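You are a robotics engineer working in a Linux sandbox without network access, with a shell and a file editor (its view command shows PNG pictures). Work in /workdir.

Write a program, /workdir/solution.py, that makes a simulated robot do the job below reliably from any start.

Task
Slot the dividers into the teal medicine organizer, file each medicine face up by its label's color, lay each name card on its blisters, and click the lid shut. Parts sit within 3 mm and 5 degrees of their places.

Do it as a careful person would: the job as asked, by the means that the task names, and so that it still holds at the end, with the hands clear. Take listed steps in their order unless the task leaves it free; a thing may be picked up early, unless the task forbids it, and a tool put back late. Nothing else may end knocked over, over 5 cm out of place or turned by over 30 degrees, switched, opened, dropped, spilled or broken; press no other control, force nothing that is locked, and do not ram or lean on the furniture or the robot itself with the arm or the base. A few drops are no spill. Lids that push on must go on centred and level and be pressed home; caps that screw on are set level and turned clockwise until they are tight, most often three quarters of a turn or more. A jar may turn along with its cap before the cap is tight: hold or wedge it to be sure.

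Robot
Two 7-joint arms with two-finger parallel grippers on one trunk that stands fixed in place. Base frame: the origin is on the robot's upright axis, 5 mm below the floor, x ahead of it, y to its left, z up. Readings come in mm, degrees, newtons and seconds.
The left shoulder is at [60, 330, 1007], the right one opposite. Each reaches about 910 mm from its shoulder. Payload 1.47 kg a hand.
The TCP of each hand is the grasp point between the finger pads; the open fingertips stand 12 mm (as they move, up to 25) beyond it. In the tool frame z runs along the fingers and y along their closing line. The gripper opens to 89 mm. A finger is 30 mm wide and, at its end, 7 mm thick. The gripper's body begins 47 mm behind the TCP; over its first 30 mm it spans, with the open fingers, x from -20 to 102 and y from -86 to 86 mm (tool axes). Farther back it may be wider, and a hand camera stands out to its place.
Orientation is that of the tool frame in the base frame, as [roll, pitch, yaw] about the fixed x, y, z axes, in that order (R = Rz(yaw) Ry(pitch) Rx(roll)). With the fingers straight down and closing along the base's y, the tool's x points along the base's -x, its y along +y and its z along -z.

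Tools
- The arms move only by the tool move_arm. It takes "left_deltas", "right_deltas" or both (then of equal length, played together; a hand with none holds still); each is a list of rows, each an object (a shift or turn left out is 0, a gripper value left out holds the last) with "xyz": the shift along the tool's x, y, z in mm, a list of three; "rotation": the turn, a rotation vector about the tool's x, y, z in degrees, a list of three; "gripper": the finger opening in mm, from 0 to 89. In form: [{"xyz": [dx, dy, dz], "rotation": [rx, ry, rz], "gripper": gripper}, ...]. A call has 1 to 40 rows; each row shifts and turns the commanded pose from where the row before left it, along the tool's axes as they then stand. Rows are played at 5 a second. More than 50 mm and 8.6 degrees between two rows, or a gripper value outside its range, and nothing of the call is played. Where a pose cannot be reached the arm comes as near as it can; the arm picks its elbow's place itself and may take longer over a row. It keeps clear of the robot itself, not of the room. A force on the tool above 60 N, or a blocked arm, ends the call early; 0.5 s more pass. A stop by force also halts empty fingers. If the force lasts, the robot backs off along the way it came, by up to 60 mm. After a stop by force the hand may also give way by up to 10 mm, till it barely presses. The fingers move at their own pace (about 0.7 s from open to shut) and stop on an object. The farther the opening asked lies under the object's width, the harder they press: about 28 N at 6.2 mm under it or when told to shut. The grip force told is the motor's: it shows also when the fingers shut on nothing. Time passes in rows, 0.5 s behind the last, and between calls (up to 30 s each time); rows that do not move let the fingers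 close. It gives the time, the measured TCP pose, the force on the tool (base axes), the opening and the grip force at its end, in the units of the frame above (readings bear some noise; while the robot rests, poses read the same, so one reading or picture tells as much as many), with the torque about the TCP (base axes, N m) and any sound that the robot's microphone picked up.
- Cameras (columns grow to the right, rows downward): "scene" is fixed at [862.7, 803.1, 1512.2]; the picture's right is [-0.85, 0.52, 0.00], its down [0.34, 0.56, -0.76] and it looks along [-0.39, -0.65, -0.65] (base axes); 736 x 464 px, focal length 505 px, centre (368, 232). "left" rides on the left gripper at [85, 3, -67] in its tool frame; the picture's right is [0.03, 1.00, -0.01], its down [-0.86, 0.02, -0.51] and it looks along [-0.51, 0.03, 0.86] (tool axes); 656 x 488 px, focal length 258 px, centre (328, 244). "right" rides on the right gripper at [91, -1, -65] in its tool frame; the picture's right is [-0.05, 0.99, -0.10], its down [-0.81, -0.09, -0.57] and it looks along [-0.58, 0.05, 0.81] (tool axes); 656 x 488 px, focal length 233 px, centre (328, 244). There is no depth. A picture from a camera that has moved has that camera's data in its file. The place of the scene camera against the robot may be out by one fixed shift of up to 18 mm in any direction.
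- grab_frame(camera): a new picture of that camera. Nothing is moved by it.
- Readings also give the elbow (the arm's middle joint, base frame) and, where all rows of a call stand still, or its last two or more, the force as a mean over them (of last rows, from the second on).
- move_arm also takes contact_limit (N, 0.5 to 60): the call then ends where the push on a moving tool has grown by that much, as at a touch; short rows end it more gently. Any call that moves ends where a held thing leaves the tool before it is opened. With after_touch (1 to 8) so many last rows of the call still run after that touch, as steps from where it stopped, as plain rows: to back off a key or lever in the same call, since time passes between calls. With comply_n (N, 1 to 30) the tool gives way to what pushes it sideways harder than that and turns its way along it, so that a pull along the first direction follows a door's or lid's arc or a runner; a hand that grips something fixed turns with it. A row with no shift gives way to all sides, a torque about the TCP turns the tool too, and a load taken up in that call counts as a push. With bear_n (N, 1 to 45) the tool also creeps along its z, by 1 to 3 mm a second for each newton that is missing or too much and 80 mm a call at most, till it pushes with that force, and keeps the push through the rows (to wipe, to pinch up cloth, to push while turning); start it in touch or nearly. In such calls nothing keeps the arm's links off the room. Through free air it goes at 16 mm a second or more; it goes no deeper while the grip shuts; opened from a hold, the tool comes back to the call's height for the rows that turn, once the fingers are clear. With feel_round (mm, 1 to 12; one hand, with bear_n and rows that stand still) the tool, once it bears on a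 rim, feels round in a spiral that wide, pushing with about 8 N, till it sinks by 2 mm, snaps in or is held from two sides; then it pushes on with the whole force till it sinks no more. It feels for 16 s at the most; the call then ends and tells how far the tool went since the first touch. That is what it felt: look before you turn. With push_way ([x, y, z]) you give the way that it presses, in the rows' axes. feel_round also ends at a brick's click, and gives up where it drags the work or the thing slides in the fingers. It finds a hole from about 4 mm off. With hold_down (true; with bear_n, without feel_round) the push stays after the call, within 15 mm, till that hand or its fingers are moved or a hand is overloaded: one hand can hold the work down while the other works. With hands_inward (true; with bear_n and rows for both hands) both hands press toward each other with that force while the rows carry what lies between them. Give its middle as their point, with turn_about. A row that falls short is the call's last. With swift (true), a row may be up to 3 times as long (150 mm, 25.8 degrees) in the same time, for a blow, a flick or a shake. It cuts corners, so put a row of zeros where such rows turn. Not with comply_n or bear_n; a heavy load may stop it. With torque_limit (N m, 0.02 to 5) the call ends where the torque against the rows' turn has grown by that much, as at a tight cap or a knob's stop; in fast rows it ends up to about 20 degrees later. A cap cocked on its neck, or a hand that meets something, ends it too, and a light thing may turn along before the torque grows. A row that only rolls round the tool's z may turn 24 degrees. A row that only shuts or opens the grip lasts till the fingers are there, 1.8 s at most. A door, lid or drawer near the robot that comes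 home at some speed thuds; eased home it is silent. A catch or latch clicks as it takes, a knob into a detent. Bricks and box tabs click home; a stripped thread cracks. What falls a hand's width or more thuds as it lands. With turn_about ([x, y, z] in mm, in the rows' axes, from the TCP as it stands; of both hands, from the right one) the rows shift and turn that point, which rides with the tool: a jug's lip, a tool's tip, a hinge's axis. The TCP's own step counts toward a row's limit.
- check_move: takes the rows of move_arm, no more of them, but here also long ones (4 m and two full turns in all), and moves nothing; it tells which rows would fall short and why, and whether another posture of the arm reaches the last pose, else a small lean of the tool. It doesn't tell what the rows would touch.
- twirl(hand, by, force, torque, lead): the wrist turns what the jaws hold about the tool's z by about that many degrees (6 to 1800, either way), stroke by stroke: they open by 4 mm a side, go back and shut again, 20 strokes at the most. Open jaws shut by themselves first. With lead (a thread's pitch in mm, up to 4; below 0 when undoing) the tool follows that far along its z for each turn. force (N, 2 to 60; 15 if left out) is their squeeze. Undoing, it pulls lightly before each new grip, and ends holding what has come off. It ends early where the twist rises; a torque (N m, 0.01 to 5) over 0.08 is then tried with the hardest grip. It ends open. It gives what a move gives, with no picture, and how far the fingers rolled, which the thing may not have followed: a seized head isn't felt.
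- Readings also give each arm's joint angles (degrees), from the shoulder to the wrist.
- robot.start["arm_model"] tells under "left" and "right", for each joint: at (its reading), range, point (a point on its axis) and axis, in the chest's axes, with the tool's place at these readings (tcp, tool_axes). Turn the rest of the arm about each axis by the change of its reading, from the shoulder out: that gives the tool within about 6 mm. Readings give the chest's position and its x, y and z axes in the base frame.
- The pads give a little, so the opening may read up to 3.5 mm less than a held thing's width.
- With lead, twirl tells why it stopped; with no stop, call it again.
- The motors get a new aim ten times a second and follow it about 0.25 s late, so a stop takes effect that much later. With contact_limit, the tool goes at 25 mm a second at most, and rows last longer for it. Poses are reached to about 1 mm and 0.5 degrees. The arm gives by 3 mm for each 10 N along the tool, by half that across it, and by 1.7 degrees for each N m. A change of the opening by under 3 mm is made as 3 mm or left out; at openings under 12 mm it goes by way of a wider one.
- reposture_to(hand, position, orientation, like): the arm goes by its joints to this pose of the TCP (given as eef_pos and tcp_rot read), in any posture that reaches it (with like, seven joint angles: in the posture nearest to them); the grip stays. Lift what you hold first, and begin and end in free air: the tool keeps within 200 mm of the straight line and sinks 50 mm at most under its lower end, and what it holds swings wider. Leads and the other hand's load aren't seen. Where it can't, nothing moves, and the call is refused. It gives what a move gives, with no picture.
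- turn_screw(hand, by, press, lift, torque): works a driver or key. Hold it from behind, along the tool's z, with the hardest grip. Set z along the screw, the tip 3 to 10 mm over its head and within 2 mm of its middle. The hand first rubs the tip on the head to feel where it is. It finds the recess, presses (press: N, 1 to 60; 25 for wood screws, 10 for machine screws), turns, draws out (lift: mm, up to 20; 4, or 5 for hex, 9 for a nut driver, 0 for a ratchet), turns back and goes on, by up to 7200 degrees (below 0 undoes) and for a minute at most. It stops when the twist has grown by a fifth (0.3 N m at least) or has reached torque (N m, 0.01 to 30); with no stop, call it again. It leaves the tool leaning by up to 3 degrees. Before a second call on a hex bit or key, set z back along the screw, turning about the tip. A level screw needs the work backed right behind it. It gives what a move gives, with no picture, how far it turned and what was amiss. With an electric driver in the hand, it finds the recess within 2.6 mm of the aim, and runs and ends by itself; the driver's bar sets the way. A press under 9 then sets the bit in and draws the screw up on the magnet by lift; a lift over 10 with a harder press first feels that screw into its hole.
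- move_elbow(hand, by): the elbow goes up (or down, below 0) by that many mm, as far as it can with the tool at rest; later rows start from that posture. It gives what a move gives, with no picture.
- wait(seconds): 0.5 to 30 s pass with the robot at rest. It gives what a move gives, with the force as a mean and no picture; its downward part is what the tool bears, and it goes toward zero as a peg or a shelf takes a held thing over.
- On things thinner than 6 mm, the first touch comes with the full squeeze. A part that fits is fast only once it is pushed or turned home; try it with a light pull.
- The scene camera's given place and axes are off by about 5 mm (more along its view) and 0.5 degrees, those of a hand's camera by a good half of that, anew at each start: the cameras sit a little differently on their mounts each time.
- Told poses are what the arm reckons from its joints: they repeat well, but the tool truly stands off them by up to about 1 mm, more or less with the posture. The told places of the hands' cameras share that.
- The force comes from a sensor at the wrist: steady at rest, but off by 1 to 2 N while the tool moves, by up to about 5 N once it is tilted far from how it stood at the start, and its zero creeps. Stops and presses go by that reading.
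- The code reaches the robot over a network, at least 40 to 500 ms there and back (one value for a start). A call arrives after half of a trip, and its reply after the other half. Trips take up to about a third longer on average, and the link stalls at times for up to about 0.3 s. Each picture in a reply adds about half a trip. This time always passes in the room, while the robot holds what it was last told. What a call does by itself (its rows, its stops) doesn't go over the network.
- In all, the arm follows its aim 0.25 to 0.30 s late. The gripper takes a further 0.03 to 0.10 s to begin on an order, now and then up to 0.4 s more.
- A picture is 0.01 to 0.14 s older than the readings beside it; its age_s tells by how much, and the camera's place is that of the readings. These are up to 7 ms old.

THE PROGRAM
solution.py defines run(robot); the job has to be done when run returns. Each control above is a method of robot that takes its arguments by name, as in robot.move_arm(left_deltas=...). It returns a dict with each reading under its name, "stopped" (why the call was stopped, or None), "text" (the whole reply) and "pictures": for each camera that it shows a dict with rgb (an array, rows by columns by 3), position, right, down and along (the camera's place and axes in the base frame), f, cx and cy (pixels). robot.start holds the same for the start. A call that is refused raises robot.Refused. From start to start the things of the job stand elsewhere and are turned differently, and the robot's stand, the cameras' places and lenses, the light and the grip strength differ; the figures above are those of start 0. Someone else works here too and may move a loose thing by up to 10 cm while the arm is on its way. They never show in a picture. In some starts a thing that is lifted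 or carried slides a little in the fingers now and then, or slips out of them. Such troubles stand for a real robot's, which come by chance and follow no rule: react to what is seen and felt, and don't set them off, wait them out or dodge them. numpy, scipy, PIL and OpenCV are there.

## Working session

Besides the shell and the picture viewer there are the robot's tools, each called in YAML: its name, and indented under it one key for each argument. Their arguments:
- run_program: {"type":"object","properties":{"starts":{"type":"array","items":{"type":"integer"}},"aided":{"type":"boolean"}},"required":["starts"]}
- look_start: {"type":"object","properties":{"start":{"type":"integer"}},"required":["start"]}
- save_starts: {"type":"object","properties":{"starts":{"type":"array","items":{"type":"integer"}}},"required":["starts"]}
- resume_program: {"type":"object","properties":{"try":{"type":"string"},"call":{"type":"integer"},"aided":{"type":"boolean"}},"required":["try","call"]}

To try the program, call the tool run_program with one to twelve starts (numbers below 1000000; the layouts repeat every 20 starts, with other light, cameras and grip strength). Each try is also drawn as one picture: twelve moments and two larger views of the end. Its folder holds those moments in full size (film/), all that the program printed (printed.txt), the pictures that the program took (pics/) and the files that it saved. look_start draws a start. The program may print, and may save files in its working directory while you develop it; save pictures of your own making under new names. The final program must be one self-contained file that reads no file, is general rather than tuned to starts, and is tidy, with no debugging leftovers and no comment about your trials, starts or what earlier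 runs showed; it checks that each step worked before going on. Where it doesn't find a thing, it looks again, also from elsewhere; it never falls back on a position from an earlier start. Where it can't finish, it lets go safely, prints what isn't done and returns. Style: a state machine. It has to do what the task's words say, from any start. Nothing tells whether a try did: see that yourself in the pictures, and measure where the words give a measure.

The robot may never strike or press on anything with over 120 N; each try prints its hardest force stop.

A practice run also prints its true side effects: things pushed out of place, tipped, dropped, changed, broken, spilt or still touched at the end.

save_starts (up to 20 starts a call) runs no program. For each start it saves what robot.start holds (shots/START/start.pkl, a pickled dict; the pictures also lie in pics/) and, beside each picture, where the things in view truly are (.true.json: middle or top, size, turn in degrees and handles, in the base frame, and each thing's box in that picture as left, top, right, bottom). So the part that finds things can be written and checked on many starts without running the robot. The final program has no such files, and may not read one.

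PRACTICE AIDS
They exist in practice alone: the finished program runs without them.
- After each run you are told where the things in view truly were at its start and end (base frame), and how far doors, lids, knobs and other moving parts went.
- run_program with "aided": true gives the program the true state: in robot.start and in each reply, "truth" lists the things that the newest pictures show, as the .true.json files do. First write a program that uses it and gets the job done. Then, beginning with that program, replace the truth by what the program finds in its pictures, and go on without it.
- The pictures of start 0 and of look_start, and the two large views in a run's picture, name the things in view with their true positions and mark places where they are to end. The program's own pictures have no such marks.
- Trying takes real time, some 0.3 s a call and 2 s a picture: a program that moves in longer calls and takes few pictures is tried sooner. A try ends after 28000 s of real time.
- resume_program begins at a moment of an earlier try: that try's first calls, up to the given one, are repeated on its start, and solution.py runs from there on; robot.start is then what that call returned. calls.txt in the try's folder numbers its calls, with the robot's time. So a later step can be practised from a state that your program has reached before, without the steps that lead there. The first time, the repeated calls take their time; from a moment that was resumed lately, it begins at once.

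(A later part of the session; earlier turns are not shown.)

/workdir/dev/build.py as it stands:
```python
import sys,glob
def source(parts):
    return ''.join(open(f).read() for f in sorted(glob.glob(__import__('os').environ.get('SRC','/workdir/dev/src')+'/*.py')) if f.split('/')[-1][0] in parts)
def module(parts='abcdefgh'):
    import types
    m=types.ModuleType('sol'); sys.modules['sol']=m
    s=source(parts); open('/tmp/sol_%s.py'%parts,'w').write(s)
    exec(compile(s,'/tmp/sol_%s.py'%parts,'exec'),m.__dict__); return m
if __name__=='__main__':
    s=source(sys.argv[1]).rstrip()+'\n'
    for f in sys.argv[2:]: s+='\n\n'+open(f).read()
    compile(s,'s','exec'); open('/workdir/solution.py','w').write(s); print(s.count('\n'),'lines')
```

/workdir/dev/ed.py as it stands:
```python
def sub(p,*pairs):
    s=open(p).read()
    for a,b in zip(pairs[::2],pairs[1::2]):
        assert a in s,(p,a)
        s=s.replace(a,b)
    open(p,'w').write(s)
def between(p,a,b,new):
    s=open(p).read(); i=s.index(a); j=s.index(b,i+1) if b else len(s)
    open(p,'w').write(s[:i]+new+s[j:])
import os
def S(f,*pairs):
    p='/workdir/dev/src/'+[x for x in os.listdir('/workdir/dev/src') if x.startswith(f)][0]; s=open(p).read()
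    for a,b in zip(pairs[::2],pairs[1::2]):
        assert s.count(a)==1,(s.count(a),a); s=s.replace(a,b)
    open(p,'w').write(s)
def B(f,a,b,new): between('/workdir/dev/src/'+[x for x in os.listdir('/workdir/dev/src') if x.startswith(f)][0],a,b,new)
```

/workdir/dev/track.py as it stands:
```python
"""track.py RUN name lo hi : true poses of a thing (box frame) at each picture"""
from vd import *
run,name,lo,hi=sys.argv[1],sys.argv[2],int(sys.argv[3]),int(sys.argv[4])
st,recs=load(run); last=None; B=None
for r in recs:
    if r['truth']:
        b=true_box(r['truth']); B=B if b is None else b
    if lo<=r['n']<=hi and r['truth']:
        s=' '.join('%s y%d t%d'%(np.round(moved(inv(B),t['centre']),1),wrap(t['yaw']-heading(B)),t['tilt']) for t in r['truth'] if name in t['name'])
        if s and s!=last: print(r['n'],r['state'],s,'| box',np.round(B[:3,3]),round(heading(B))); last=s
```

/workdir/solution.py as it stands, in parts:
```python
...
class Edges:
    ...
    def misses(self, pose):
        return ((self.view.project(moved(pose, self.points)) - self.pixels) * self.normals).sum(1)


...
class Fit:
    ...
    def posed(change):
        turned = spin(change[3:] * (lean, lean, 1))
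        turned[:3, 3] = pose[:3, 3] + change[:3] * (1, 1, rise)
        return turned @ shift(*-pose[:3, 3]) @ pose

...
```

```bash
cd /workdir/dev; cat inject.py; echo ----; cat x_div.py; echo ----; cat logged.py; cat L F
```

```text
_I=dict(plan=None,at=None,n=0,rng=None)
def inject(s,k):
    j=s.job; I=_I
    if I['rng'] is None: I['rng']=np.random.default_rng(int(s.start['pictures']['left']['rgb'].sum())%100000)
    if not j.held or s.state not in('grasp','carry'): return None
    rng=I['rng']
    if I['plan'] is not j.plan:
        I['plan']=j.plan; I['at']=('grasp' if rng.random()<.1 else 'carry') if want_drop(j,I['n'],rng) else None
    if I['at']!=s.state: return None
    h='left' if 'left_deltas' in k else 'right'; rows=[dict(r) for r in k[h+'_deltas']]
    i=int(rng.integers(2,4)) if s.state=='grasp' else int(rng.integers(len(rows)))
    rows[i]['gripper']=min(89,j.arm.opening+20); I['at']=None; I['n']+=1
    l=dict(s.r.move_arm(**{h+'_deltas':rows[:i+3]})); l['stopped']='stopped in injected: the held thing left the tool'; return l
----
def want_drop(j,n,rng): return j.thing.kind is DIVIDER and n<2 and rng.random()<.55
----
import pickle, builtins, copy, traceback, time as _time
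class Logged:
    def __init__(s,r):
        s.r=r; s.start=r.start; s.Refused=r.Refused; s.f=open('log.txt','w'); s.n=0; s.pics=[]; s.job=None; s.state=''
    def w(s,*a): builtins.print(*a,file=s.f,flush=True)
    def move_arm(s,**k):
        s.n+=1; l=(inject(s,k) if 'inject' in globals() else None) or s.r.move_arm(**k); h='left' if 'left_deltas' in k else 'right'; rows=k[h+'_deltas']
        f=lambda v:' '.join('%.1f'%x for x in v)
        s.w('%3d %5.1f %s n%-2d'%(s.n,l['time_s'],h[0],len(rows)),f(l[h+'_eef_pos']),'|',f(l[h+'_tcp_rot']),'| F',f(l[h+'_force']),'| g',f([r['gripper'] for r in rows if 'gripper' in r]),'o',l[h+'_opening'],l[h+'_gripper_force'],'el %.0f j %.0f %.0f %.0f %.0f tw %.0f'%(l[h+'_elbow'][2],*np.take(l[h+'_joint angles'],[0,1,2,4]),l[h+'_joint angles'][6]+180),' '.join('%s=%s'%(a[:4],b) for a,b in k.items() if 'deltas' not in a),'STOP '+l['stopped'][11:].replace('the force on the tool changed by as much as was asked','force').replace('the commanded pose is now the measured one','')[:90] if l['stopped'] else '')
        for ln in l['text'].split('\n'):
            if not ln.startswith(('time_s','left_','right_','chest','truth','stopped in','stops so far')) and 'joints allow' not in ln: s.w('      TEXT',ln[:200])
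        return l
    def __getattr__(s,name):
        def call(**k):
            s.n+=1; l=getattr(s.r,name)(**k); s.w('%3d'%s.n,name,str(k)[:80],l.get('stopped')); return l
        return call
    def grab_frame(s,camera):
        s.n+=1; l=s.r.grab_frame(camera=camera); j=s.job
        s.pics.append(dict(eyes={a.name:(e.mount,e.gains) for a,e in j.eyes.items()},n=s.n,cam=camera,state=s.state,truth=l.get('truth'),opening=j.arm.opening if j.arm else 89,tool=j.arm.pose if j.arm else None,holding=bool(j.held),hold=j.held.hold if j.held else j.plan.grips[0].hold if j.plan else None,
            errand=j.scene.errands.index(j.errand) if j.errand else None,thing=j.thing.pose if j.thing else None,box=j.scene.box,lid=j.scene.lid,
            things=[(t.kind.name,t.colour,t.pose) for t in j.scene.things],errands=[(e.kind.name,e.colour,e.seat,e.done) for e in j.scene.errands]))
        s.w('%3d pic'%s.n,camera); return l
def run(robot):
    global print
    if 'RESUME' in globals(): robot.start['pictures']={c:robot.grab_frame(camera=c)['pictures'][c] for c in('left','right')}
    L=Logged(robot); job=L.job=Job(L)
    if 'RESUME' in globals(): RESUME(job)
    def print(*a): L.w('PRINT',*a); builtins.print(L.n,' '.join(map(str,a))[:90] if 'Trace' not in str(a) and 'File' not in str(a) else a[0])
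    for st in State:
        if hasattr(job,st.value):
            def wrapped(f=getattr(job,st.value),name=st.value):
                L.state=name; t=_time.process_time()
                if name!='choose': L.w('--',name,job.errand if name=='approach' else '', 'cost %.0f lean %.0f'%(job.plan.cost,tilt(job.thing.pose@job.plan.grips[0].hold@DOWN)) if name=='approach' else '')
                return f()
            setattr(job,st.value,wrapped)
    for a in job.arms:
        def follow(path,*x,a=a,f=a.follow,**k):
            r=f(path,*x,**k); L.w('      err',np.round((inv(path[-1])@a.pose)[:3,3],1),np.round(spin_of(inv(path[-1])@a.pose),1)); return r
        a.follow=follow
    global fit_organizer,measure,measure_fallen
    def fo(views,scene,f=fit_organizer):
        r=f(views,scene); B=true_box(L.pics[-1]['truth'] or [])
        L.w('      BOX %.2f %d'%(r.share,r.count),'moved %.1f'%apart(r.pose,scene.box),*([] if B is None else ['E',np.round((inv(B)@r.pose)[:3,3],1),round(heading(inv(B)@r.pose),1)])); return r
    def rep(tag,r,kind,colour):
        T=[t for t in true_things(L.pics[-1]['truth'] or []) if t.kind is kind and t.colour==colour]
        if r is None: return L.w('     ',tag,kind.name,None)
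        E=inv(min(T,key=lambda t:apart(t.pose,r.pose)).pose)@r.pose if T else None
        L.w('     ',tag,kind.name,'%.2f %d'%(r.share,r.count),'off %.1f %.1f'%job.scene.offset(r.pose,job.errand),*([] if E is None else ['E',np.round(E[:3,3],1),round(wrap(heading(E),180),1)*(not kind.round)]))
    def me(views,thing,scene,f=measure):
        r=f(views,thing,scene); rep('FIT' if L.state=='approach' else 'CHK',r,thing.kind,thing.colour); return r
    fit_organizer,measure,measure_fallen=fo,me,(lambda *a,f=measure_fallen:me(*a,f=f) if L.state=="approach" else f(*a))
    try: job.run()
    except Exception: print(traceback.format_exc()[-600:])
    else:
        T=robot.grab_frame(camera='scene').get('truth'); B=true_box(T or [])
        if B is not None:
            sc=Scene(box=B); o=[]
            for t in true_things(T):
                if t.kind is not HOLDER: o.append((*min(sc.offset(t.pose,e) for e in job.scene.errands if e.wants(t)),t.tilt,t.colour[:2]+t.kind.name[0]))
            o.sort(reverse=True); L.w('END',o); builtins.print('END n%d'%len(o),*('%s %.1f'%(x[3],x[0]) for x in o[:3]),'yaw %.0f tilt %d'%(max(x[1] for x in o),max(x[2] for x in o)))
    finally:
        pickle.dump(dict(pics=L.pics,start={k:v for k,v in robot.start.items() if k!='pictures'}),open('log.pkl','wb'))
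#!/bin/bash
python3 /workdir/dev/lg.py "$@" | sed 's/ el [0-9]* j.*tw [0-9]*//; s/ e\[.*//' | cut -c1-160
#!/bin/bash
/workdir/dev/L $1 $2 $3 | grep -v "^-- [cgp]\|pic " | sed 's/STOP.*/STOP/; s/^\([0-9]*\) [0-9.]* /\1 /' | cut -c1-100
```

```bash
cd /workdir/dev; python3 - <<'EOF'
from ed import *
S('e_','''    hits = np.concatenate([(e.weights > 0.3) & (np.abs(e.misses(posed(change))) < 1.5) for e in edges])
    return Fit(posed(change), hits.sum() / max(len(hits), 1), hits.sum())''','''    hits = sum(np.sum((e.weights > 0.3) & (np.abs(e.misses(posed(change))) < 1.5)) for e in edges)
    return Fit(posed(change), hits / max(1, sum(len(e.points) for e in edges)), hits)''')
EOF
cat > x_med.py <<'EOF'
def want_drop(j,n,rng): return j.errand.stage==1 and j.errand.tries==1 and n<2 and rng.random()<.5
EOF
cd ..; python3 dev/build.py abcdefgh dev/truth.py dev/inject.py dev/x_med.py dev/logged.py
```

```text
2165 lines
```

run_program:
  starts: [420,421,423,424,425,426]
  aided: true

```text
start 420: the program ran to its end; ended at 1429 s after 609 calls; force stops 0; side effects: none; picture: runs/031_start420/film.png
truly, at the start (base frame, mm): teal medicine organizer middle [544.0, 198.0, 846.0], turned -99.0 degrees; white divider middle [505.0, 38.0, 843.0], turned 126.0 degrees; white divider middle [534.0, -9.0, 848.0], turned 126.0 degrees; white divider middle [553.0, -35.0, 848.0], turned 126.0 degrees; white divider middle [571.0, -61.0, 848.0], turned 126.0 degrees; cold and cough carton middle [491.0, 491.0, 837.0], turned 44.0 degrees; antacid tub middle [550.0, 478.0, 841.0], turned -92.0 degrees; lip gel pot middle [611.0, 391.0, 837.0], turned -134.0 degrees; blue blister bundle middle [461.0, 562.0, 836.0], turned 87.0 degrees; cramp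 relief card middle [665.0, -134.0, 840.0], turned -92.0 degrees; green blister bundle middle [556.0, 554.0, 836.0], turned -50.0 degrees; gas relief card middle [672.0, 30.0, 840.0], turned -92.0 degrees; pink blister bundle middle [499.0, 379.0, 836.0], turned 179.0 degrees; allergy relief card middle [669.0, -52.0, 840.0], turned -92.0 degrees; divider holder middle [543.0, -22.0, 833.0], turned -54.0 degrees; teal medicine organizer lid middle [664.0, 179.0, 936.0], turned to 122.0 degrees (shut 0.0, open 122.0)
truly, at the end (base frame, mm): teal medicine organizer middle [547.0, 198.0, 846.0], turned -99.0 degrees; white divider middle [589.0, 230.0, 847.0], turned 81.0 degrees; white divider middle [578.0, 156.0, 847.0], turned 81.0 degrees; white divider middle [517.0, 241.0, 847.0], turned -99.0 degrees; white divider middle [567.0, -59.0, 848.0], turned 127.0 degrees; cold and cough carton middle [491.0, 491.0, 837.0], turned 44.0 degrees; antacid tub middle [550.0, 478.0, 841.0], turned -92.0 degrees; lip gel pot middle [611.0, 391.0, 837.0], turned -134.0 degrees; blue blister bundle middle [461.0, 562.0, 836.0], turned 87.0 degrees; cramp relief card middle [665.0, -134.0, 840.0], turned -92.0 degrees; green blister bundle middle [556.0, 554.0, 836.0], turned -50.0 degrees; gas relief card middle [672.0, 30.0, 840.0], turned -92.0 degrees; pink blister bundle middle [499.0, 379.0, 836.0], turned 179.0 degrees; allergy relief card middle [669.0, -52.0, 840.0], turned -92.0 degrees
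truly, parts that move: teal medicine organizer lid turns from 0 (shut) to 122 (open) degrees: 122 at the start, 122 to 122 on the way, 122 at the end; scale tare button slides from 0 (shut) to 2 (open) mm: -0 at the start, -0 to -0 on the way, -0 at the end; print key slides from 0 (shut) to 2 (open) mm: -0 at the start, -0 to -0 on the way, -0 at the end; left drawer slides from 0 (shut) to 340 (open) mm: 0 at the start, 0 to 0 on the way, 0 at the end
57 grasp: the white divider slipped out of the fingers
93 grasp: the white divider slipped out of the fingers
202 approach: the white divider is not where it was
235 approach: the white divider is not where it was
268 approach: the white divider is not where it was
310 approach: the white divider is not where it was
343 approach: the white divider is not where it was
401 approach: the white divider is not where it was
434 approach: the white divider is not where it was
491 approach: the white divider is not where it was
524 approach: the white divider is not where it was
581 approach: the white divider is not where it was
608 Not done: white divider, red carton, purple tub, yellow pot, blue blister bundle, green bl
END n13 bln 435.9 grb 353.2 blb 290.6 yaw 46 tilt 7

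start 421: the program ran to its end; ended at 908 s after 473 calls; force stops 0; side effects: none; picture: runs/031_start421/film.png
truly, at the start (base frame, mm): teal medicine organizer middle [537.0, 139.0, 850.0], turned -90.0 degrees; white divider middle [496.0, -84.0, 852.0], turned 93.0 degrees; white divider middle [498.0, -116.0, 852.0], turned 93.0 degrees; white divider middle [499.0, -148.0, 852.0], turned 93.0 degrees; white divider middle [501.0, -180.0, 852.0], turned 93.0 degrees; cold and cough carton middle [600.0, 419.0, 841.0], turned 138.0 degrees; antacid tub middle [446.0, 296.0, 845.0], turned -154.0 degrees; lip gel pot middle [495.0, 454.0, 841.0], turned 22.0 degrees; blue blister bundle middle [546.0, 498.0, 839.0], turned -180.0 degrees; cramp relief card middle [615.0, -231.0, 844.0], turned -102.0 degrees; green blister bundle middle [436.0, 406.0, 839.0], turned -87.0 degrees; gas relief card middle [650.0, -62.0, 844.0], turned -102.0 degrees; pink blister bundle middle [590.0, 348.0, 839.0], turned -177.0 degrees; allergy relief card middle [633.0, -146.0, 844.0], turned -102.0 degrees; divider holder middle [498.0, -132.0, 836.0], turned -87.0 degrees; teal medicine organizer lid middle [658.0, 140.0, 940.0], turned to 122.0 degrees (shut 0.0, open 122.0)
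truly, at the end (base frame, mm): teal medicine organizer middle [538.0, 139.0, 850.0], turned -90.0 degrees; white divider middle [575.0, 101.0, 851.0], turned 89.0 degrees; white divider middle [502.0, 101.0, 851.0], turned 89.0 degrees; white divider middle [502.0, 176.0, 851.0], turned 89.0 degrees; white divider middle [576.0, 176.0, 851.0], turned 90.0 degrees; cold and cough carton middle [575.0, 214.0, 845.0], turned 90.0 degrees; antacid tub middle [576.0, 139.0, 849.0], turned -162.0 degrees; lip gel pot middle [576.0, 64.0, 845.0], turned 12.0 degrees; blue blister bundle middle [501.0, 215.0, 843.0], turned -92.0 degrees; cramp relief card middle [502.0, 214.0, 855.0], turned -90.0 degrees; green blister bundle middle [502.0, 139.0, 843.0], turned -90.0 degrees; gas relief card middle [501.0, 139.0, 855.0], turned -90.0 degrees; pink blister bundle middle [502.0, 65.0, 843.0], turned -90.0 degrees; allergy relief card middle [501.0, 64.0, 855.0], turned -91.0 degrees
truly, parts that move: teal medicine organizer lid turns from 0 (shut) to 122 (open) degrees: 122 at the start, -0 to 122 on the way, -0 at the end; scale tare button slides from 0 (shut) to 2 (open) mm: -0 at the start, -0 to -0 on the way, -0 at the end; thermometer key slides from 0 (shut) to 2 (open) mm: -0 at the start, -0 to -0 on the way, -0 at the end; print key slides from 0 (shut) to 2 (open) mm: -0 at the start, -0 to -0 on the way, -0 at the end; left drawer slides from 0 (shut) to 340 (open) mm: 0 at the start, 0 to 0 on the way, 0 at the end
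74 grasp: the white divider slipped out of the fingers
175 grasp: the fingers missed the green blister bundle
213 carry: the purple tub slipped out of the fingers
287 carry: the blue blister bundle slipped out of the fingers
472 The organizer is filled and shut.
END n13 pib 1.4 whd 1.1 blb 1.0 yaw 2 tilt 0

start 423: the program ran to its end; ended at 1684 s after 682 calls; force stops 0; side effects: none; picture: runs/031_start423/film.png
truly, at the start (base frame, mm): teal medicine organizer middle [493.0, 166.0, 837.0], turned -80.0 degrees; white divider middle [440.0, -35.0, 839.0], turned 88.0 degrees; white divider middle [439.0, -67.0, 839.0], turned 88.0 degrees; white divider middle [437.0, -98.0, 839.0], turned 88.0 degrees; white divider middle [436.0, -130.0, 839.0], turned 88.0 degrees; cold and cough carton middle [569.0, 515.0, 828.0], turned -24.0 degrees; antacid tub middle [398.0, 364.0, 832.0], turned 107.0 degrees; lip gel pot middle [486.0, 353.0, 828.0], turned 97.0 degrees; blue blister bundle middle [354.0, 464.0, 827.0], turned 91.0 degrees; cramp relief card middle [605.0, -210.0, 831.0], turned -62.0 degrees; green blister bundle middle [413.0, 502.0, 827.0], turned 74.0 degrees; gas relief card middle [524.0, -59.0, 831.0], turned -62.0 degrees; pink blister bundle middle [443.0, 419.0, 827.0], turned 22.0 degrees; allergy relief card middle [564.0, -134.0, 831.0], turned -62.0 degrees; teal medicine organizer lid middle [612.0, 188.0, 928.0], turned to 122.0 degrees (shut 0.0, open 122.0); divider holder middle [438.0, -82.0, 824.0], turned -92.0 degrees
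truly, at the end (base frame, mm): teal medicine organizer middle [494.0, 163.0, 837.0], turned -80.0 degrees; white divider middle [524.0, 206.0, 838.0], turned 100.0 degrees; white divider middle [465.0, 120.0, 838.0], turned 100.0 degrees; white divider middle [452.0, 194.0, 838.0], turned 100.0 degrees; white divider middle [537.0, 133.0, 838.0], turned 100.0 degrees; cold and cough carton middle [517.0, 243.0, 832.0], turned -80.0 degrees; antacid tub middle [531.0, 169.0, 836.0], turned 112.0 degrees; lip gel pot middle [545.0, 96.0, 832.0], turned 94.0 degrees; blue blister bundle middle [333.0, 462.0, 832.0], turned 87.0 degrees; cramp relief card middle [605.0, -210.0, 831.0], turned -62.0 degrees; green blister bundle middle [459.0, 158.0, 831.0], turned 100.0 degrees; gas relief card middle [524.0, -59.0, 831.0], turned -62.0 degrees; pink blister bundle middle [472.0, 83.0, 831.0], turned 100.0 degrees; allergy relief card middle [564.0, -134.0, 831.0], turned -62.0 degrees; sponge middle [644.0, 591.0, 833.0]
truly, parts that move: teal medicine organizer lid turns from 0 (shut) to 122 (open) degrees: 122 at the start, 122 to 122 on the way, 122 at the end; scale tare button slides from 0 (shut) to 2 (open) mm: -0 at the start, -0 to -0 on the way, -0 at the end; print key slides from 0 (shut) to 2 (open) mm: -0 at the start, -0 to -0 on the way, -0 at the end; next name key slides from 0 (shut) to 2 (open) mm: -0 at the start, -0 to -0 on the way, -0 at the end; printer power key slides from 0 (shut) to 2 (open) mm: -0 at the start, -0 to -0 on the way, -0 at the end; left drawer slides from 0 (shut) to 340 (open) mm: 0 at the start, 0 to 0 on the way, 0 at the end; thermometer key slides from 0 (shut) to 2 (open) mm: -0 at the start, -0 to -0 on the way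, -0 at the end
131 carry: the green blister bundle slipped out of the fingers
191 grasp: the blue blister bundle slipped out of the fingers
328 choose: no blue blister bundle is seen where a hand can take it
404 choose: no blue blister bundle is seen where a hand can take it
438 approach: the blue blister bundle is not where it was
494 approach: the blue blister bundle is not where it was
527 approach: the blue blister bundle is not where it was
603 choose: no blue blister bundle is seen where a hand can take it
681 Not done: blue blister bundle, blue name card, green name card, pink name card, lid
END n13 bln 469.0 blb 256.9 pin 235.4 yaw 18 tilt 90

start 424: the program ran to its end; ended at 807 s after 391 calls; force stops 0; side effects: none; picture: runs/031_start424/film.png
truly, at the start (base frame, mm): teal medicine organizer middle [419.0, 71.0, 847.0], turned -91.0 degrees; white divider middle [368.0, -128.0, 844.0], turned 93.0 degrees; white divider middle [352.0, -179.0, 849.0], turned 96.0 degrees; white divider middle [356.0, -211.0, 849.0], turned 96.0 degrees; white divider middle [359.0, -243.0, 849.0], turned 96.0 degrees; cold and cough carton middle [566.0, 210.0, 838.0], turned -94.0 degrees; antacid tub middle [505.0, 416.0, 842.0], turned 99.0 degrees; lip gel pot middle [382.0, 253.0, 838.0], turned -84.0 degrees; blue blister bundle middle [437.0, 320.0, 837.0], turned 35.0 degrees; cramp relief card middle [446.0, -271.0, 841.0], turned -101.0 degrees; green blister bundle middle [533.0, 302.0, 837.0], turned -11.0 degrees; gas relief card middle [478.0, -104.0, 841.0], turned -101.0 degrees; pink blister bundle middle [443.0, 237.0, 837.0], turned -144.0 degrees; allergy relief card middle [462.0, -188.0, 841.0], turned -101.0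 degrees; teal medicine organizer lid middle [539.0, 68.0, 938.0], turned to 122.0 degrees (shut 0.0, open 122.0); divider holder middle [354.0, -195.0, 834.0], turned -84.0 degrees
truly, at the end (base frame, mm): teal medicine organizer middle [421.0, 72.0, 847.0], turned -91.0 degrees; white divider middle [460.0, 109.0, 848.0], turned 88.0 degrees; white divider middle [384.0, 36.0, 848.0], turned 89.0 degrees; white divider middle [386.0, 111.0, 848.0], turned 89.0 degrees; white divider middle [458.0, 34.0, 848.0], turned -91.0 degrees; cold and cough carton middle [460.0, 147.0, 842.0], turned -92.0 degrees; antacid tub middle [458.0, 70.0, 846.0], turned 102.0 degrees; lip gel pot middle [457.0, -4.0, 843.0], turned -45.0 degrees; blue blister bundle middle [386.0, 150.0, 841.0], turned -92.0 degrees; cramp relief card middle [387.0, 149.0, 852.0], turned -92.0 degrees; green blister bundle middle [385.0, 73.0, 841.0], turned -91.0 degrees; gas relief card middle [385.0, 74.0, 852.0], turned -92.0 degrees; pink blister bundle middle [383.0, -3.0, 841.0], turned -92.0 degrees; allergy relief card middle [382.0, -2.0, 852.0], turned -91.0 degrees; softgel blister middle [499.0, -567.0, 830.0], turned -20.0 degrees; thermometer key middle [485.0, -354.0, 837.0], slid to -0.0 (shut 0.0, open 1.0)
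truly, parts that move: teal medicine organizer lid turns from 0 (shut) to 122 (open) degrees: 122 at the start, 0 to 122 on the way, -0 at the end; scale tare button slides from 0 (shut) to 2 (open) mm: -0 at the start, -0 to -0 on the way, -0 at the end; next name key slides from 0 (shut) to 2 (open) mm: -0 at the start, -0 to -0 on the way, -0 at the end; printer power key slides from 0 (shut) to 2 (open) mm: -0 at the start, -0 to -0 on the way, -0 at the end; thermometer key slides from 0 (shut) to 1 (open) mm: -0 at the start, -0 to -0 on the way, -0 at the end; print key slides from 0 (shut) to 2 (open) mm: -0 at the start, -0 to -0 on the way, -0 at the end
111 carry: the yellow pot slipped out of the fingers
167 carry: the blue blister bundle slipped out of the fingers
390 The organizer is filled and shut.
END n13 blb 2.0 pin 1.7 grn 1.4 yaw 1 tilt 0

start 425: the program ran to its end; ended at 2165 s after 1000 calls; force stops 0; side effects: none; picture: runs/031_start425/film.png
truly, at the start (base frame, mm): teal medicine organizer middle [507.0, 175.0, 842.0], turned -82.0 degrees; white divider middle [478.0, -54.0, 844.0], turned 94.0 degrees; white divider middle [480.0, -85.0, 844.0], turned 94.0 degrees; white divider middle [482.0, -117.0, 844.0], turned 94.0 degrees; white divider middle [484.0, -149.0, 844.0], turned 94.0 degrees; cold and cough carton middle [438.0, 459.0, 833.0], turned -49.0 degrees; antacid tub middle [533.0, 368.0, 837.0], turned 176.0 degrees; lip gel pot middle [372.0, 505.0, 833.0], turned -2.0 degrees; blue blister bundle middle [403.0, 330.0, 832.0], turned -157.0 degrees; cramp relief card middle [624.0, -125.0, 837.0], turned -95.0 degrees; green blister bundle middle [378.0, 404.0, 832.0], turned -145.0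 degrees; gas relief card middle [638.0, 29.0, 837.0], turned -95.0 degrees; pink blister bundle middle [561.0, 585.0, 832.0], turned 152.0 degrees; allergy relief card middle [631.0, -48.0, 837.0], turned -95.0 degrees; divider holder middle [481.0, -101.0, 829.0], turned -86.0 degrees; teal medicine organizer lid middle [627.0, 192.0, 933.0], turned to 122.0 degrees (shut 0.0, open 122.0)
truly, at the end (base frame, mm): teal medicine organizer middle [511.0, 175.0, 842.0], turned -81.0 degrees; white divider middle [543.0, 218.0, 843.0], turned 98.0 degrees; white divider middle [554.0, 144.0, 843.0], turned 98.0 degrees; white divider middle [481.0, 133.0, 843.0], turned 99.0 degrees; white divider middle [470.0, 207.0, 843.0], turned 99.0 degrees; cold and cough carton middle [537.0, 256.0, 837.0], turned -82.0 degrees; antacid tub middle [548.0, 180.0, 841.0], turned 176.0 degrees; lip gel pot middle [559.0, 107.0, 837.0], turned 110.0 degrees; blue blister bundle middle [464.0, 245.0, 836.0], turned -81.0 degrees; cramp relief card middle [466.0, 244.0, 847.0], turned -81.0 degrees; green blister bundle middle [475.0, 169.0, 836.0], turned -81.0 degrees; gas relief card middle [476.0, 169.0, 847.0], turned -81.0 degrees; pink blister bundle middle [486.0, 96.0, 836.0], turned 98.0 degrees; allergy relief card middle [488.0, 96.0, 847.0], turned 99.0 degrees; sponge middle [646.0, 668.0, 838.0]
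truly, parts that move: teal medicine organizer lid turns from 0 (shut) to 122 (open) degrees: 122 at the start, -0 to 122 on the way, -0 at the end; scale tare button slides from 0 (shut) to 2 (open) mm: -0 at the start, -0 to -0 on the way, -0 at the end; thermometer key slides from 0 (shut) to 1 (open) mm: -0 at the start, -0 to -0 on the way, -0 at the end; print key slides from 0 (shut) to 2 (open) mm: -0 at the start, -0 to -0 on the way, -0 at the end; next name key slides from 0 (shut) to 2 (open) mm: -0 at the start, -0 to -0 on the way, -0 at the end
91 grasp: the white divider slipped out of the fingers
145 grasp: the yellow pot slipped out of the fingers
181 grasp: the fingers missed the yellow pot
248 carry: the green blister bundle slipped out of the fingers
351 check: the green blister bundle is not seen in its place
391 hand_over: the green blister bundle slipped out of the fingers
430 hand_over: the green blister bundle slipped out of the fingers
585 grasp: the pink name card slipped out of the fingers
664 place: the organizer does not stay put
704 grasp: the hand met something on its way to the pink name card
738 grasp: the hand met something on its way to the pink name card
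770 grasp: the hand met something on its way to the pink name card
815 check: the pink name card is off its place
822 grasp: the hand met something on its way to the pink name card
858 grasp: the hand met something on its way to the pink name card
891 grasp: the hand met something on its way to the pink name card
927 grasp: the hand met something on its way to the pink name card
999 The organizer is filled and shut.
END n13 bln 2.6 pib 1.5 pin 1.5 yaw 1 tilt 0

start 426: the program ran to its end; ended at 915 s after 468 calls; force stops 0; side effects: none; picture: runs/031_start426/film.png
truly, at the start (base frame, mm): teal medicine organizer middle [554.0, 30.0, 843.0], turned -100.0 degrees; white divider middle [487.0, -170.0, 845.0], turned 88.0 degrees; white divider middle [486.0, -202.0, 845.0], turned 88.0 degrees; white divider middle [485.0, -234.0, 845.0], turned 88.0 degrees; white divider middle [484.0, -266.0, 845.0], turned 88.0 degrees; cold and cough carton middle [572.0, 197.0, 834.0], turned 70.0 degrees; antacid tub middle [713.0, 251.0, 838.0], turned 80.0 degrees; lip gel pot middle [650.0, 194.0, 834.0], turned 10.0 degrees; blue blister bundle middle [529.0, 330.0, 833.0], turned -127.0 degrees; cramp relief card middle [574.0, -330.0, 838.0], turned -103.0 degrees; green blister bundle middle [633.0, 415.0, 833.0], turned -158.0 degrees; gas relief card middle [608.0, -181.0, 838.0], turned -103.0 degrees; pink blister bundle middle [648.0, 275.0, 833.0], turned -34.0 degrees; allergy relief card middle [591.0, -256.0, 838.0], turned -103.0 degrees; teal medicine organizer lid middle [673.0, 9.0, 933.0], turned to 122.0 degrees (shut 0.0, open 122.0); softgel blister middle [665.0, -595.0, 826.0], turned -78.0 degrees
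truly, at the end (base frame, mm): teal medicine organizer middle [557.0, 31.0, 843.0], turned -99.0 degrees; white divider middle [600.0, 62.0, 844.0], turned -99.0 degrees; white divider middle [588.0, -12.0, 844.0], turned -99.0 degrees; white divider middle [528.0, 74.0, 844.0], turned 81.0 degrees; white divider middle [516.0, 0.0, 844.0], turned 81.0 degrees; cold and cough carton middle [607.0, 99.0, 838.0], turned 81.0 degrees; antacid tub middle [594.0, 24.0, 842.0], turned 100.0 degrees; lip gel pot middle [581.0, -50.0, 838.0], turned -19.0 degrees; blue blister bundle middle [534.0, 112.0, 837.0], turned -100.0 degrees; cramp relief card middle [534.0, 112.0, 848.0], turned -99.0 degrees; green blister bundle middle [521.0, 35.0, 837.0], turned 81.0 degrees; gas relief card middle [522.0, 37.0, 848.0], turned -99.0 degrees; pink blister bundle middle [510.0, -38.0, 837.0], turned -99.0 degrees; allergy relief card middle [510.0, -37.0, 848.0], turned -99.0 degrees
truly, parts that move: teal medicine organizer lid turns from 0 (shut) to 122 (open) degrees: 122 at the start, -0 to 122 on the way, -0 at the end; scale tare button slides from 0 (shut) to 2 (open) mm: -0 at the start, -0 to -0 on the way, -0 at the end; printer power key slides from 0 (shut) to 2 (open) mm: -0 at the start, -0 to -0 on the way, -0 at the end; next name key slides from 0 (shut) to 2 (open) mm: -0 at the start, -0 to -0 on the way, -0 at the end; left drawer slides from 0 (shut) to 340 (open) mm: 0 at the start, 0 to 0 on the way, 0 at the end
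110 carry: the blue blister bundle slipped out of the fingers
196 carry: the green blister bundle slipped out of the fingers
260 approach: the pink blister bundle is not where it was
299 place: the purple tub slipped out of the fingers
467 The organizer is filled and shut.
END n13 grb 1.7 rec 1.6 blb 1.3 yaw 1 tilt 0
```

```bash
cd /workdir/dev; python3 track.py 031_start420 'white divider' 40 240 2>&1 | cut -c1-260 | head -20; ./L 031_start420 50 60;  ./L 031_start420 84 95; ./L 031_start420 194 203; cat t_show.py
```

```text
42 place [37.1 37.3 23. ] y90 t1 [  22.2 -207.    23. ] y135 t0 [  45.  -229.7   23. ] y135 t0 [  66.8 -252.6   23. ] y135 t0 | box [544. 199. 825.] -9
45 check [37.1 37.3 22. ] y90 t0 [  22.2 -207.    23. ] y135 t0 [  45.  -229.7   23. ] y135 t0 [  66.8 -252.6   23. ] y135 t0 | box [544. 199. 825.] -9
60 search [37.1 37.3 22. ] y90 t0 [   2.5 -204.    16. ] y75 t90 [  45.  -229.7   23. ] y135 t0 [  66.8 -252.6   23. ] y135 t0 | box [544. 199. 825.] -9
96 search [37.1 37.3 22. ] y90 t0 [   2.5 -204.    16. ] y72 t90 [  44.5 -232.8   23. ] y135 t7 [  66.8 -252.6   23. ] y135 t0 | box [544. 199. 825.] -9
168 carry [37.1 37.3 22. ] y90 t0 [ 40.  -38.1  79. ] y90 t2 [  40.5 -233.5   23. ] y136 t7 [  66.2 -254.7   23. ] y136 t0 | box [544. 199. 825.] -9
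171 place [36.8 36.5 22. ] y90 t0 [ 37.  -37.1  23. ] y89 t1 [  34.3 -233.4   23. ] y135 t7 [  59.6 -255.1   23. ] y135 t0 | box [546. 198. 825.] -8
174 check [36.8 36.5 22. ] y90 t0 [ 37.  -37.1  22. ] y89 t0 [  34.3 -233.4   23. ] y135 t7 [  59.6 -255.1   23. ] y135 t0 | box [546. 198. 825.] -8
188 carry [36.8 36.5 22. ] y90 t0 [ 37.  -37.1  22. ] y89 t0 [-37.2  38.3  85. ] y-90 t0 [  56.1 -251.6   23. ] y135 t7 | box [546. 198. 825.] -8
191 place [36.  38.2 22. ] y90 t0 [ 36.7 -36.6  22. ] y90 t0 [-36.9  37.8  23. ] y-90 t0 [  59.5 -250.7   23. ] y136 t7 | box [547. 198. 825.] -9
194 check [36.  38.2 22. ] y90 t0 [ 36.7 -36.6  22. ] y90 t0 [-36.9  37.8  22. ] y-90 t0 [  59.5 -250.7   23. ] y136 t7 | box [547. 198. 825.] -9
50 109.0 r n13 505.2 -91.7 961.5 | -179.9 -20.0 36.3 | F -0.1 1.3 0.6 | g 20.0 o 19.9 0.1
51 pic right
52 110.3 r n3 512.5 -24.9 935.5 | -179.9 -20.0 36.3 | F -0.4 1.1 0.4 | g 20.0 o 19.9 0.1
53 pic right
FIT divider 1.00 2 off 170.8 45.1 E [-0.2 0.2 1.3] -0.1
-- grasp
54 114.1 r n11 527.8 -13.1 884.3 | -179.9 -19.9 35.8 | F -0.4 0.9 0.5 | g o 19.9 0.0 cont=4
55 115.1 r n2 530.0 -12.0 878.1 | -179.9 -19.9 35.8 | F -0.2 1.4 0.4 | g o 19.9 0.1 cont=3
56 116.7 r n2 529.9 -12.1 878.1 | 179.8 -20.4 35.9 | F -0.4 1.2 0.7 | g 0.0 o 2.0 19.4
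57 118.2 r n4 513.1 -24.6 936.2 | 179.8 -20.3 35.9 | F -0.5 1.8 0.4 | g o 0.0 19.3 STOP row 4 (right hand): the held thing left the tool;
PRINT grasp: the white divider slipped out of the fingers
-- let_go
58 121.4 r n13 495.7 -36.8 994.1 | 179.8 -20.3 35.9 | F -0.2 1.2 0.4 | g o 0.0 18.4 cont=12
-- search
59 125.4 r n17 532.0 161.2 975.8 | 175.2 0.9 146.1 | F -0.1 0.1 -0.2 | g 89.0 o 88.5 0.0
60 pic right
BOX 0.91 580 moved 1.3 E [0.8 -0.1 0.7] 0.3
84 189.7 l n10 300.5 540.5 1085.7 | 179.6 0.0 11.3 | F 0.3 0.0 0.5 | g o 88.8 0.0
85 reposture_to {'hand': 'left', 'position': [299.9, 540.0, 1086.578382984755], 'orientation': [None
86 194.5 r n14 558.0 -95.4 958.3 | -179.9 10.2 35.8 | F -0.4 -0.3 -0.5 | g 20.0 o 20.4 0.1
87 pic right
88 195.8 r n3 563.0 -27.5 935.5 | -179.9 10.0 36.2 | F -0.3 -0.5 -0.5 | g 20.0 o 20.4 0.0
89 pic right
FIT divider 0.88 2 off 191.9 45.4 E [0.1 0.2 1.6] 0.1
-- grasp
90 199.0 r n11 557.1 -33.4 886.3 | -179.9 10.0 36.2 | F -0.4 -0.3 -0.5 | g o 20.4 0.0 cont=4
91 200.1 r n3 555.4 -33.3 877.9 | -179.9 10.0 36.2 | F -0.2 -0.3 -0.4 | g o 20.4 0.1 cont=3
92 201.3 r n2 555.4 -33.6 878.7 | -179.9 10.0 36.2 | F -0.1 -0.5 -0.3 | g 0.0 o 2.0 19.1
93 202.8 r n4 563.6 -27.3 939.0 | -179.9 10.0 36.2 | F -0.2 -0.3 -0.4 | g o 0.0 18.1 STOP row 4 (right hand): the held thing left the tool;
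PRINT grasp: the white divider slipped out of the fingers
-- let_go
94 206.0 r n13 572.1 -20.9 999.2 | -179.9 10.0 36.2 | F -0.2 -0.4 -0.7 | g o 0.0 18.8 cont=12
-- search
95 209.2 r n13 512.8 202.1 974.4 | 170.7 -3.3 119.5 | F -0.2 0.4 0.4 | g 89.0 o 88.8 0.1
194 pic left
195 441.2 l n3 465.7 198.3 957.9 | 179.7 -0.1 -8.7 | F -0.3 0.0 -0.6 | g o 14.0 0.0
196 pic left
BOX 1.00 836 moved 0.7 E [0.2 1. 0.9] 0.0
CHK divider 1.00 2 off 0.5 0.0 E [0.6 0.5 0.9] 0
-- approach white divider cost 9 lean 0
197 446.4 l n20 578.8 5.0 957.5 | 179.6 0.0 -144.0 | F -0.3 -0.1 -0.2 | g 20.0 o 19.9 0.1
198 pic left
199 447.7 l n3 571.8 -61.0 933.9 | -179.8 -0.3 -144.3 | F -0.6 0.0 -0.5 | g 20.0 o 19.9 0.0
200 pic left
FIT divider None
201 449.2 l n3 571.2 -60.8 984.7 | 180 0.2 -144.0 | F -0.3 -0.2 -0.1 | g 20.0 o 19.9 0.0
202 pic left
FIT divider None
PRINT approach: the white divider is not where it was
-- search
203 451.8 l n8 552.1 228.6 975.6 | 179.8 0.0 -111.4 | F -0.4 -0.2 -0.3 | g 89.0 o 88.8 0.1
from vd import *
# show measure() on approach/check groups: RUN n RUN n ...
ims=[];lab=[]
for a in sys.argv[1:]:
    if '_' in a: recs,get=all_views(a); run=a; continue
    g=next(g for g in groups(recs,('approach','check')) if g[-1]['n']>=int(a)); g=[r for r in g if r['n']>=int(a)-2][:2]; r=g[-1]
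    V=[get(q) for q in g]; sc=scene_at(r,V); k,c,seat,_=r['errands'][r['errand']]; k=KINDS[k]; t=target(r) if r['truth'] else None
    sc.things=[u for u in sc.things if apart(u.pose,r['thing'])>1]; sc.box=r['box']; V=[v.behind(sc.obstacles(lid=False)) for v in V]
    P=settle(V,k,c,fit_thing(V,k,c,[r['thing']]).pose,sc); print(run,a,t and ((inv(t.pose)@r['thing'])[:3,3],(inv(t.pose)@P)[:3,3]))
    for v in V:
        ims+=[crop(draw(v,None,P,S=3),v,P[:3,3],400,440,3),crop(draw(v,thing_model(k,c),P,S=3,reach=2.5),v,P[:3,3],400,440,3)]; lab+=[run+' '+a]*2
mont(ims,4,'../tmp/m.png',1,lab)
```

```bash
cd /workdir/dev; python3 t_show.py 031_start420 200 233 180
```

```text
031_start420 200 (array([-2.47,  4.67,  0.85]), array([-0.1 , -1.87,  0.86]))
031_start420 233 (array([-0.48, -2.16,  0.32]), array([-0.72, -1.54,  0.32]))
031_start420 180 (array([-3.26,  4.97,  0.85]), array([-0.13, -1.24,  0.5 ]))
```

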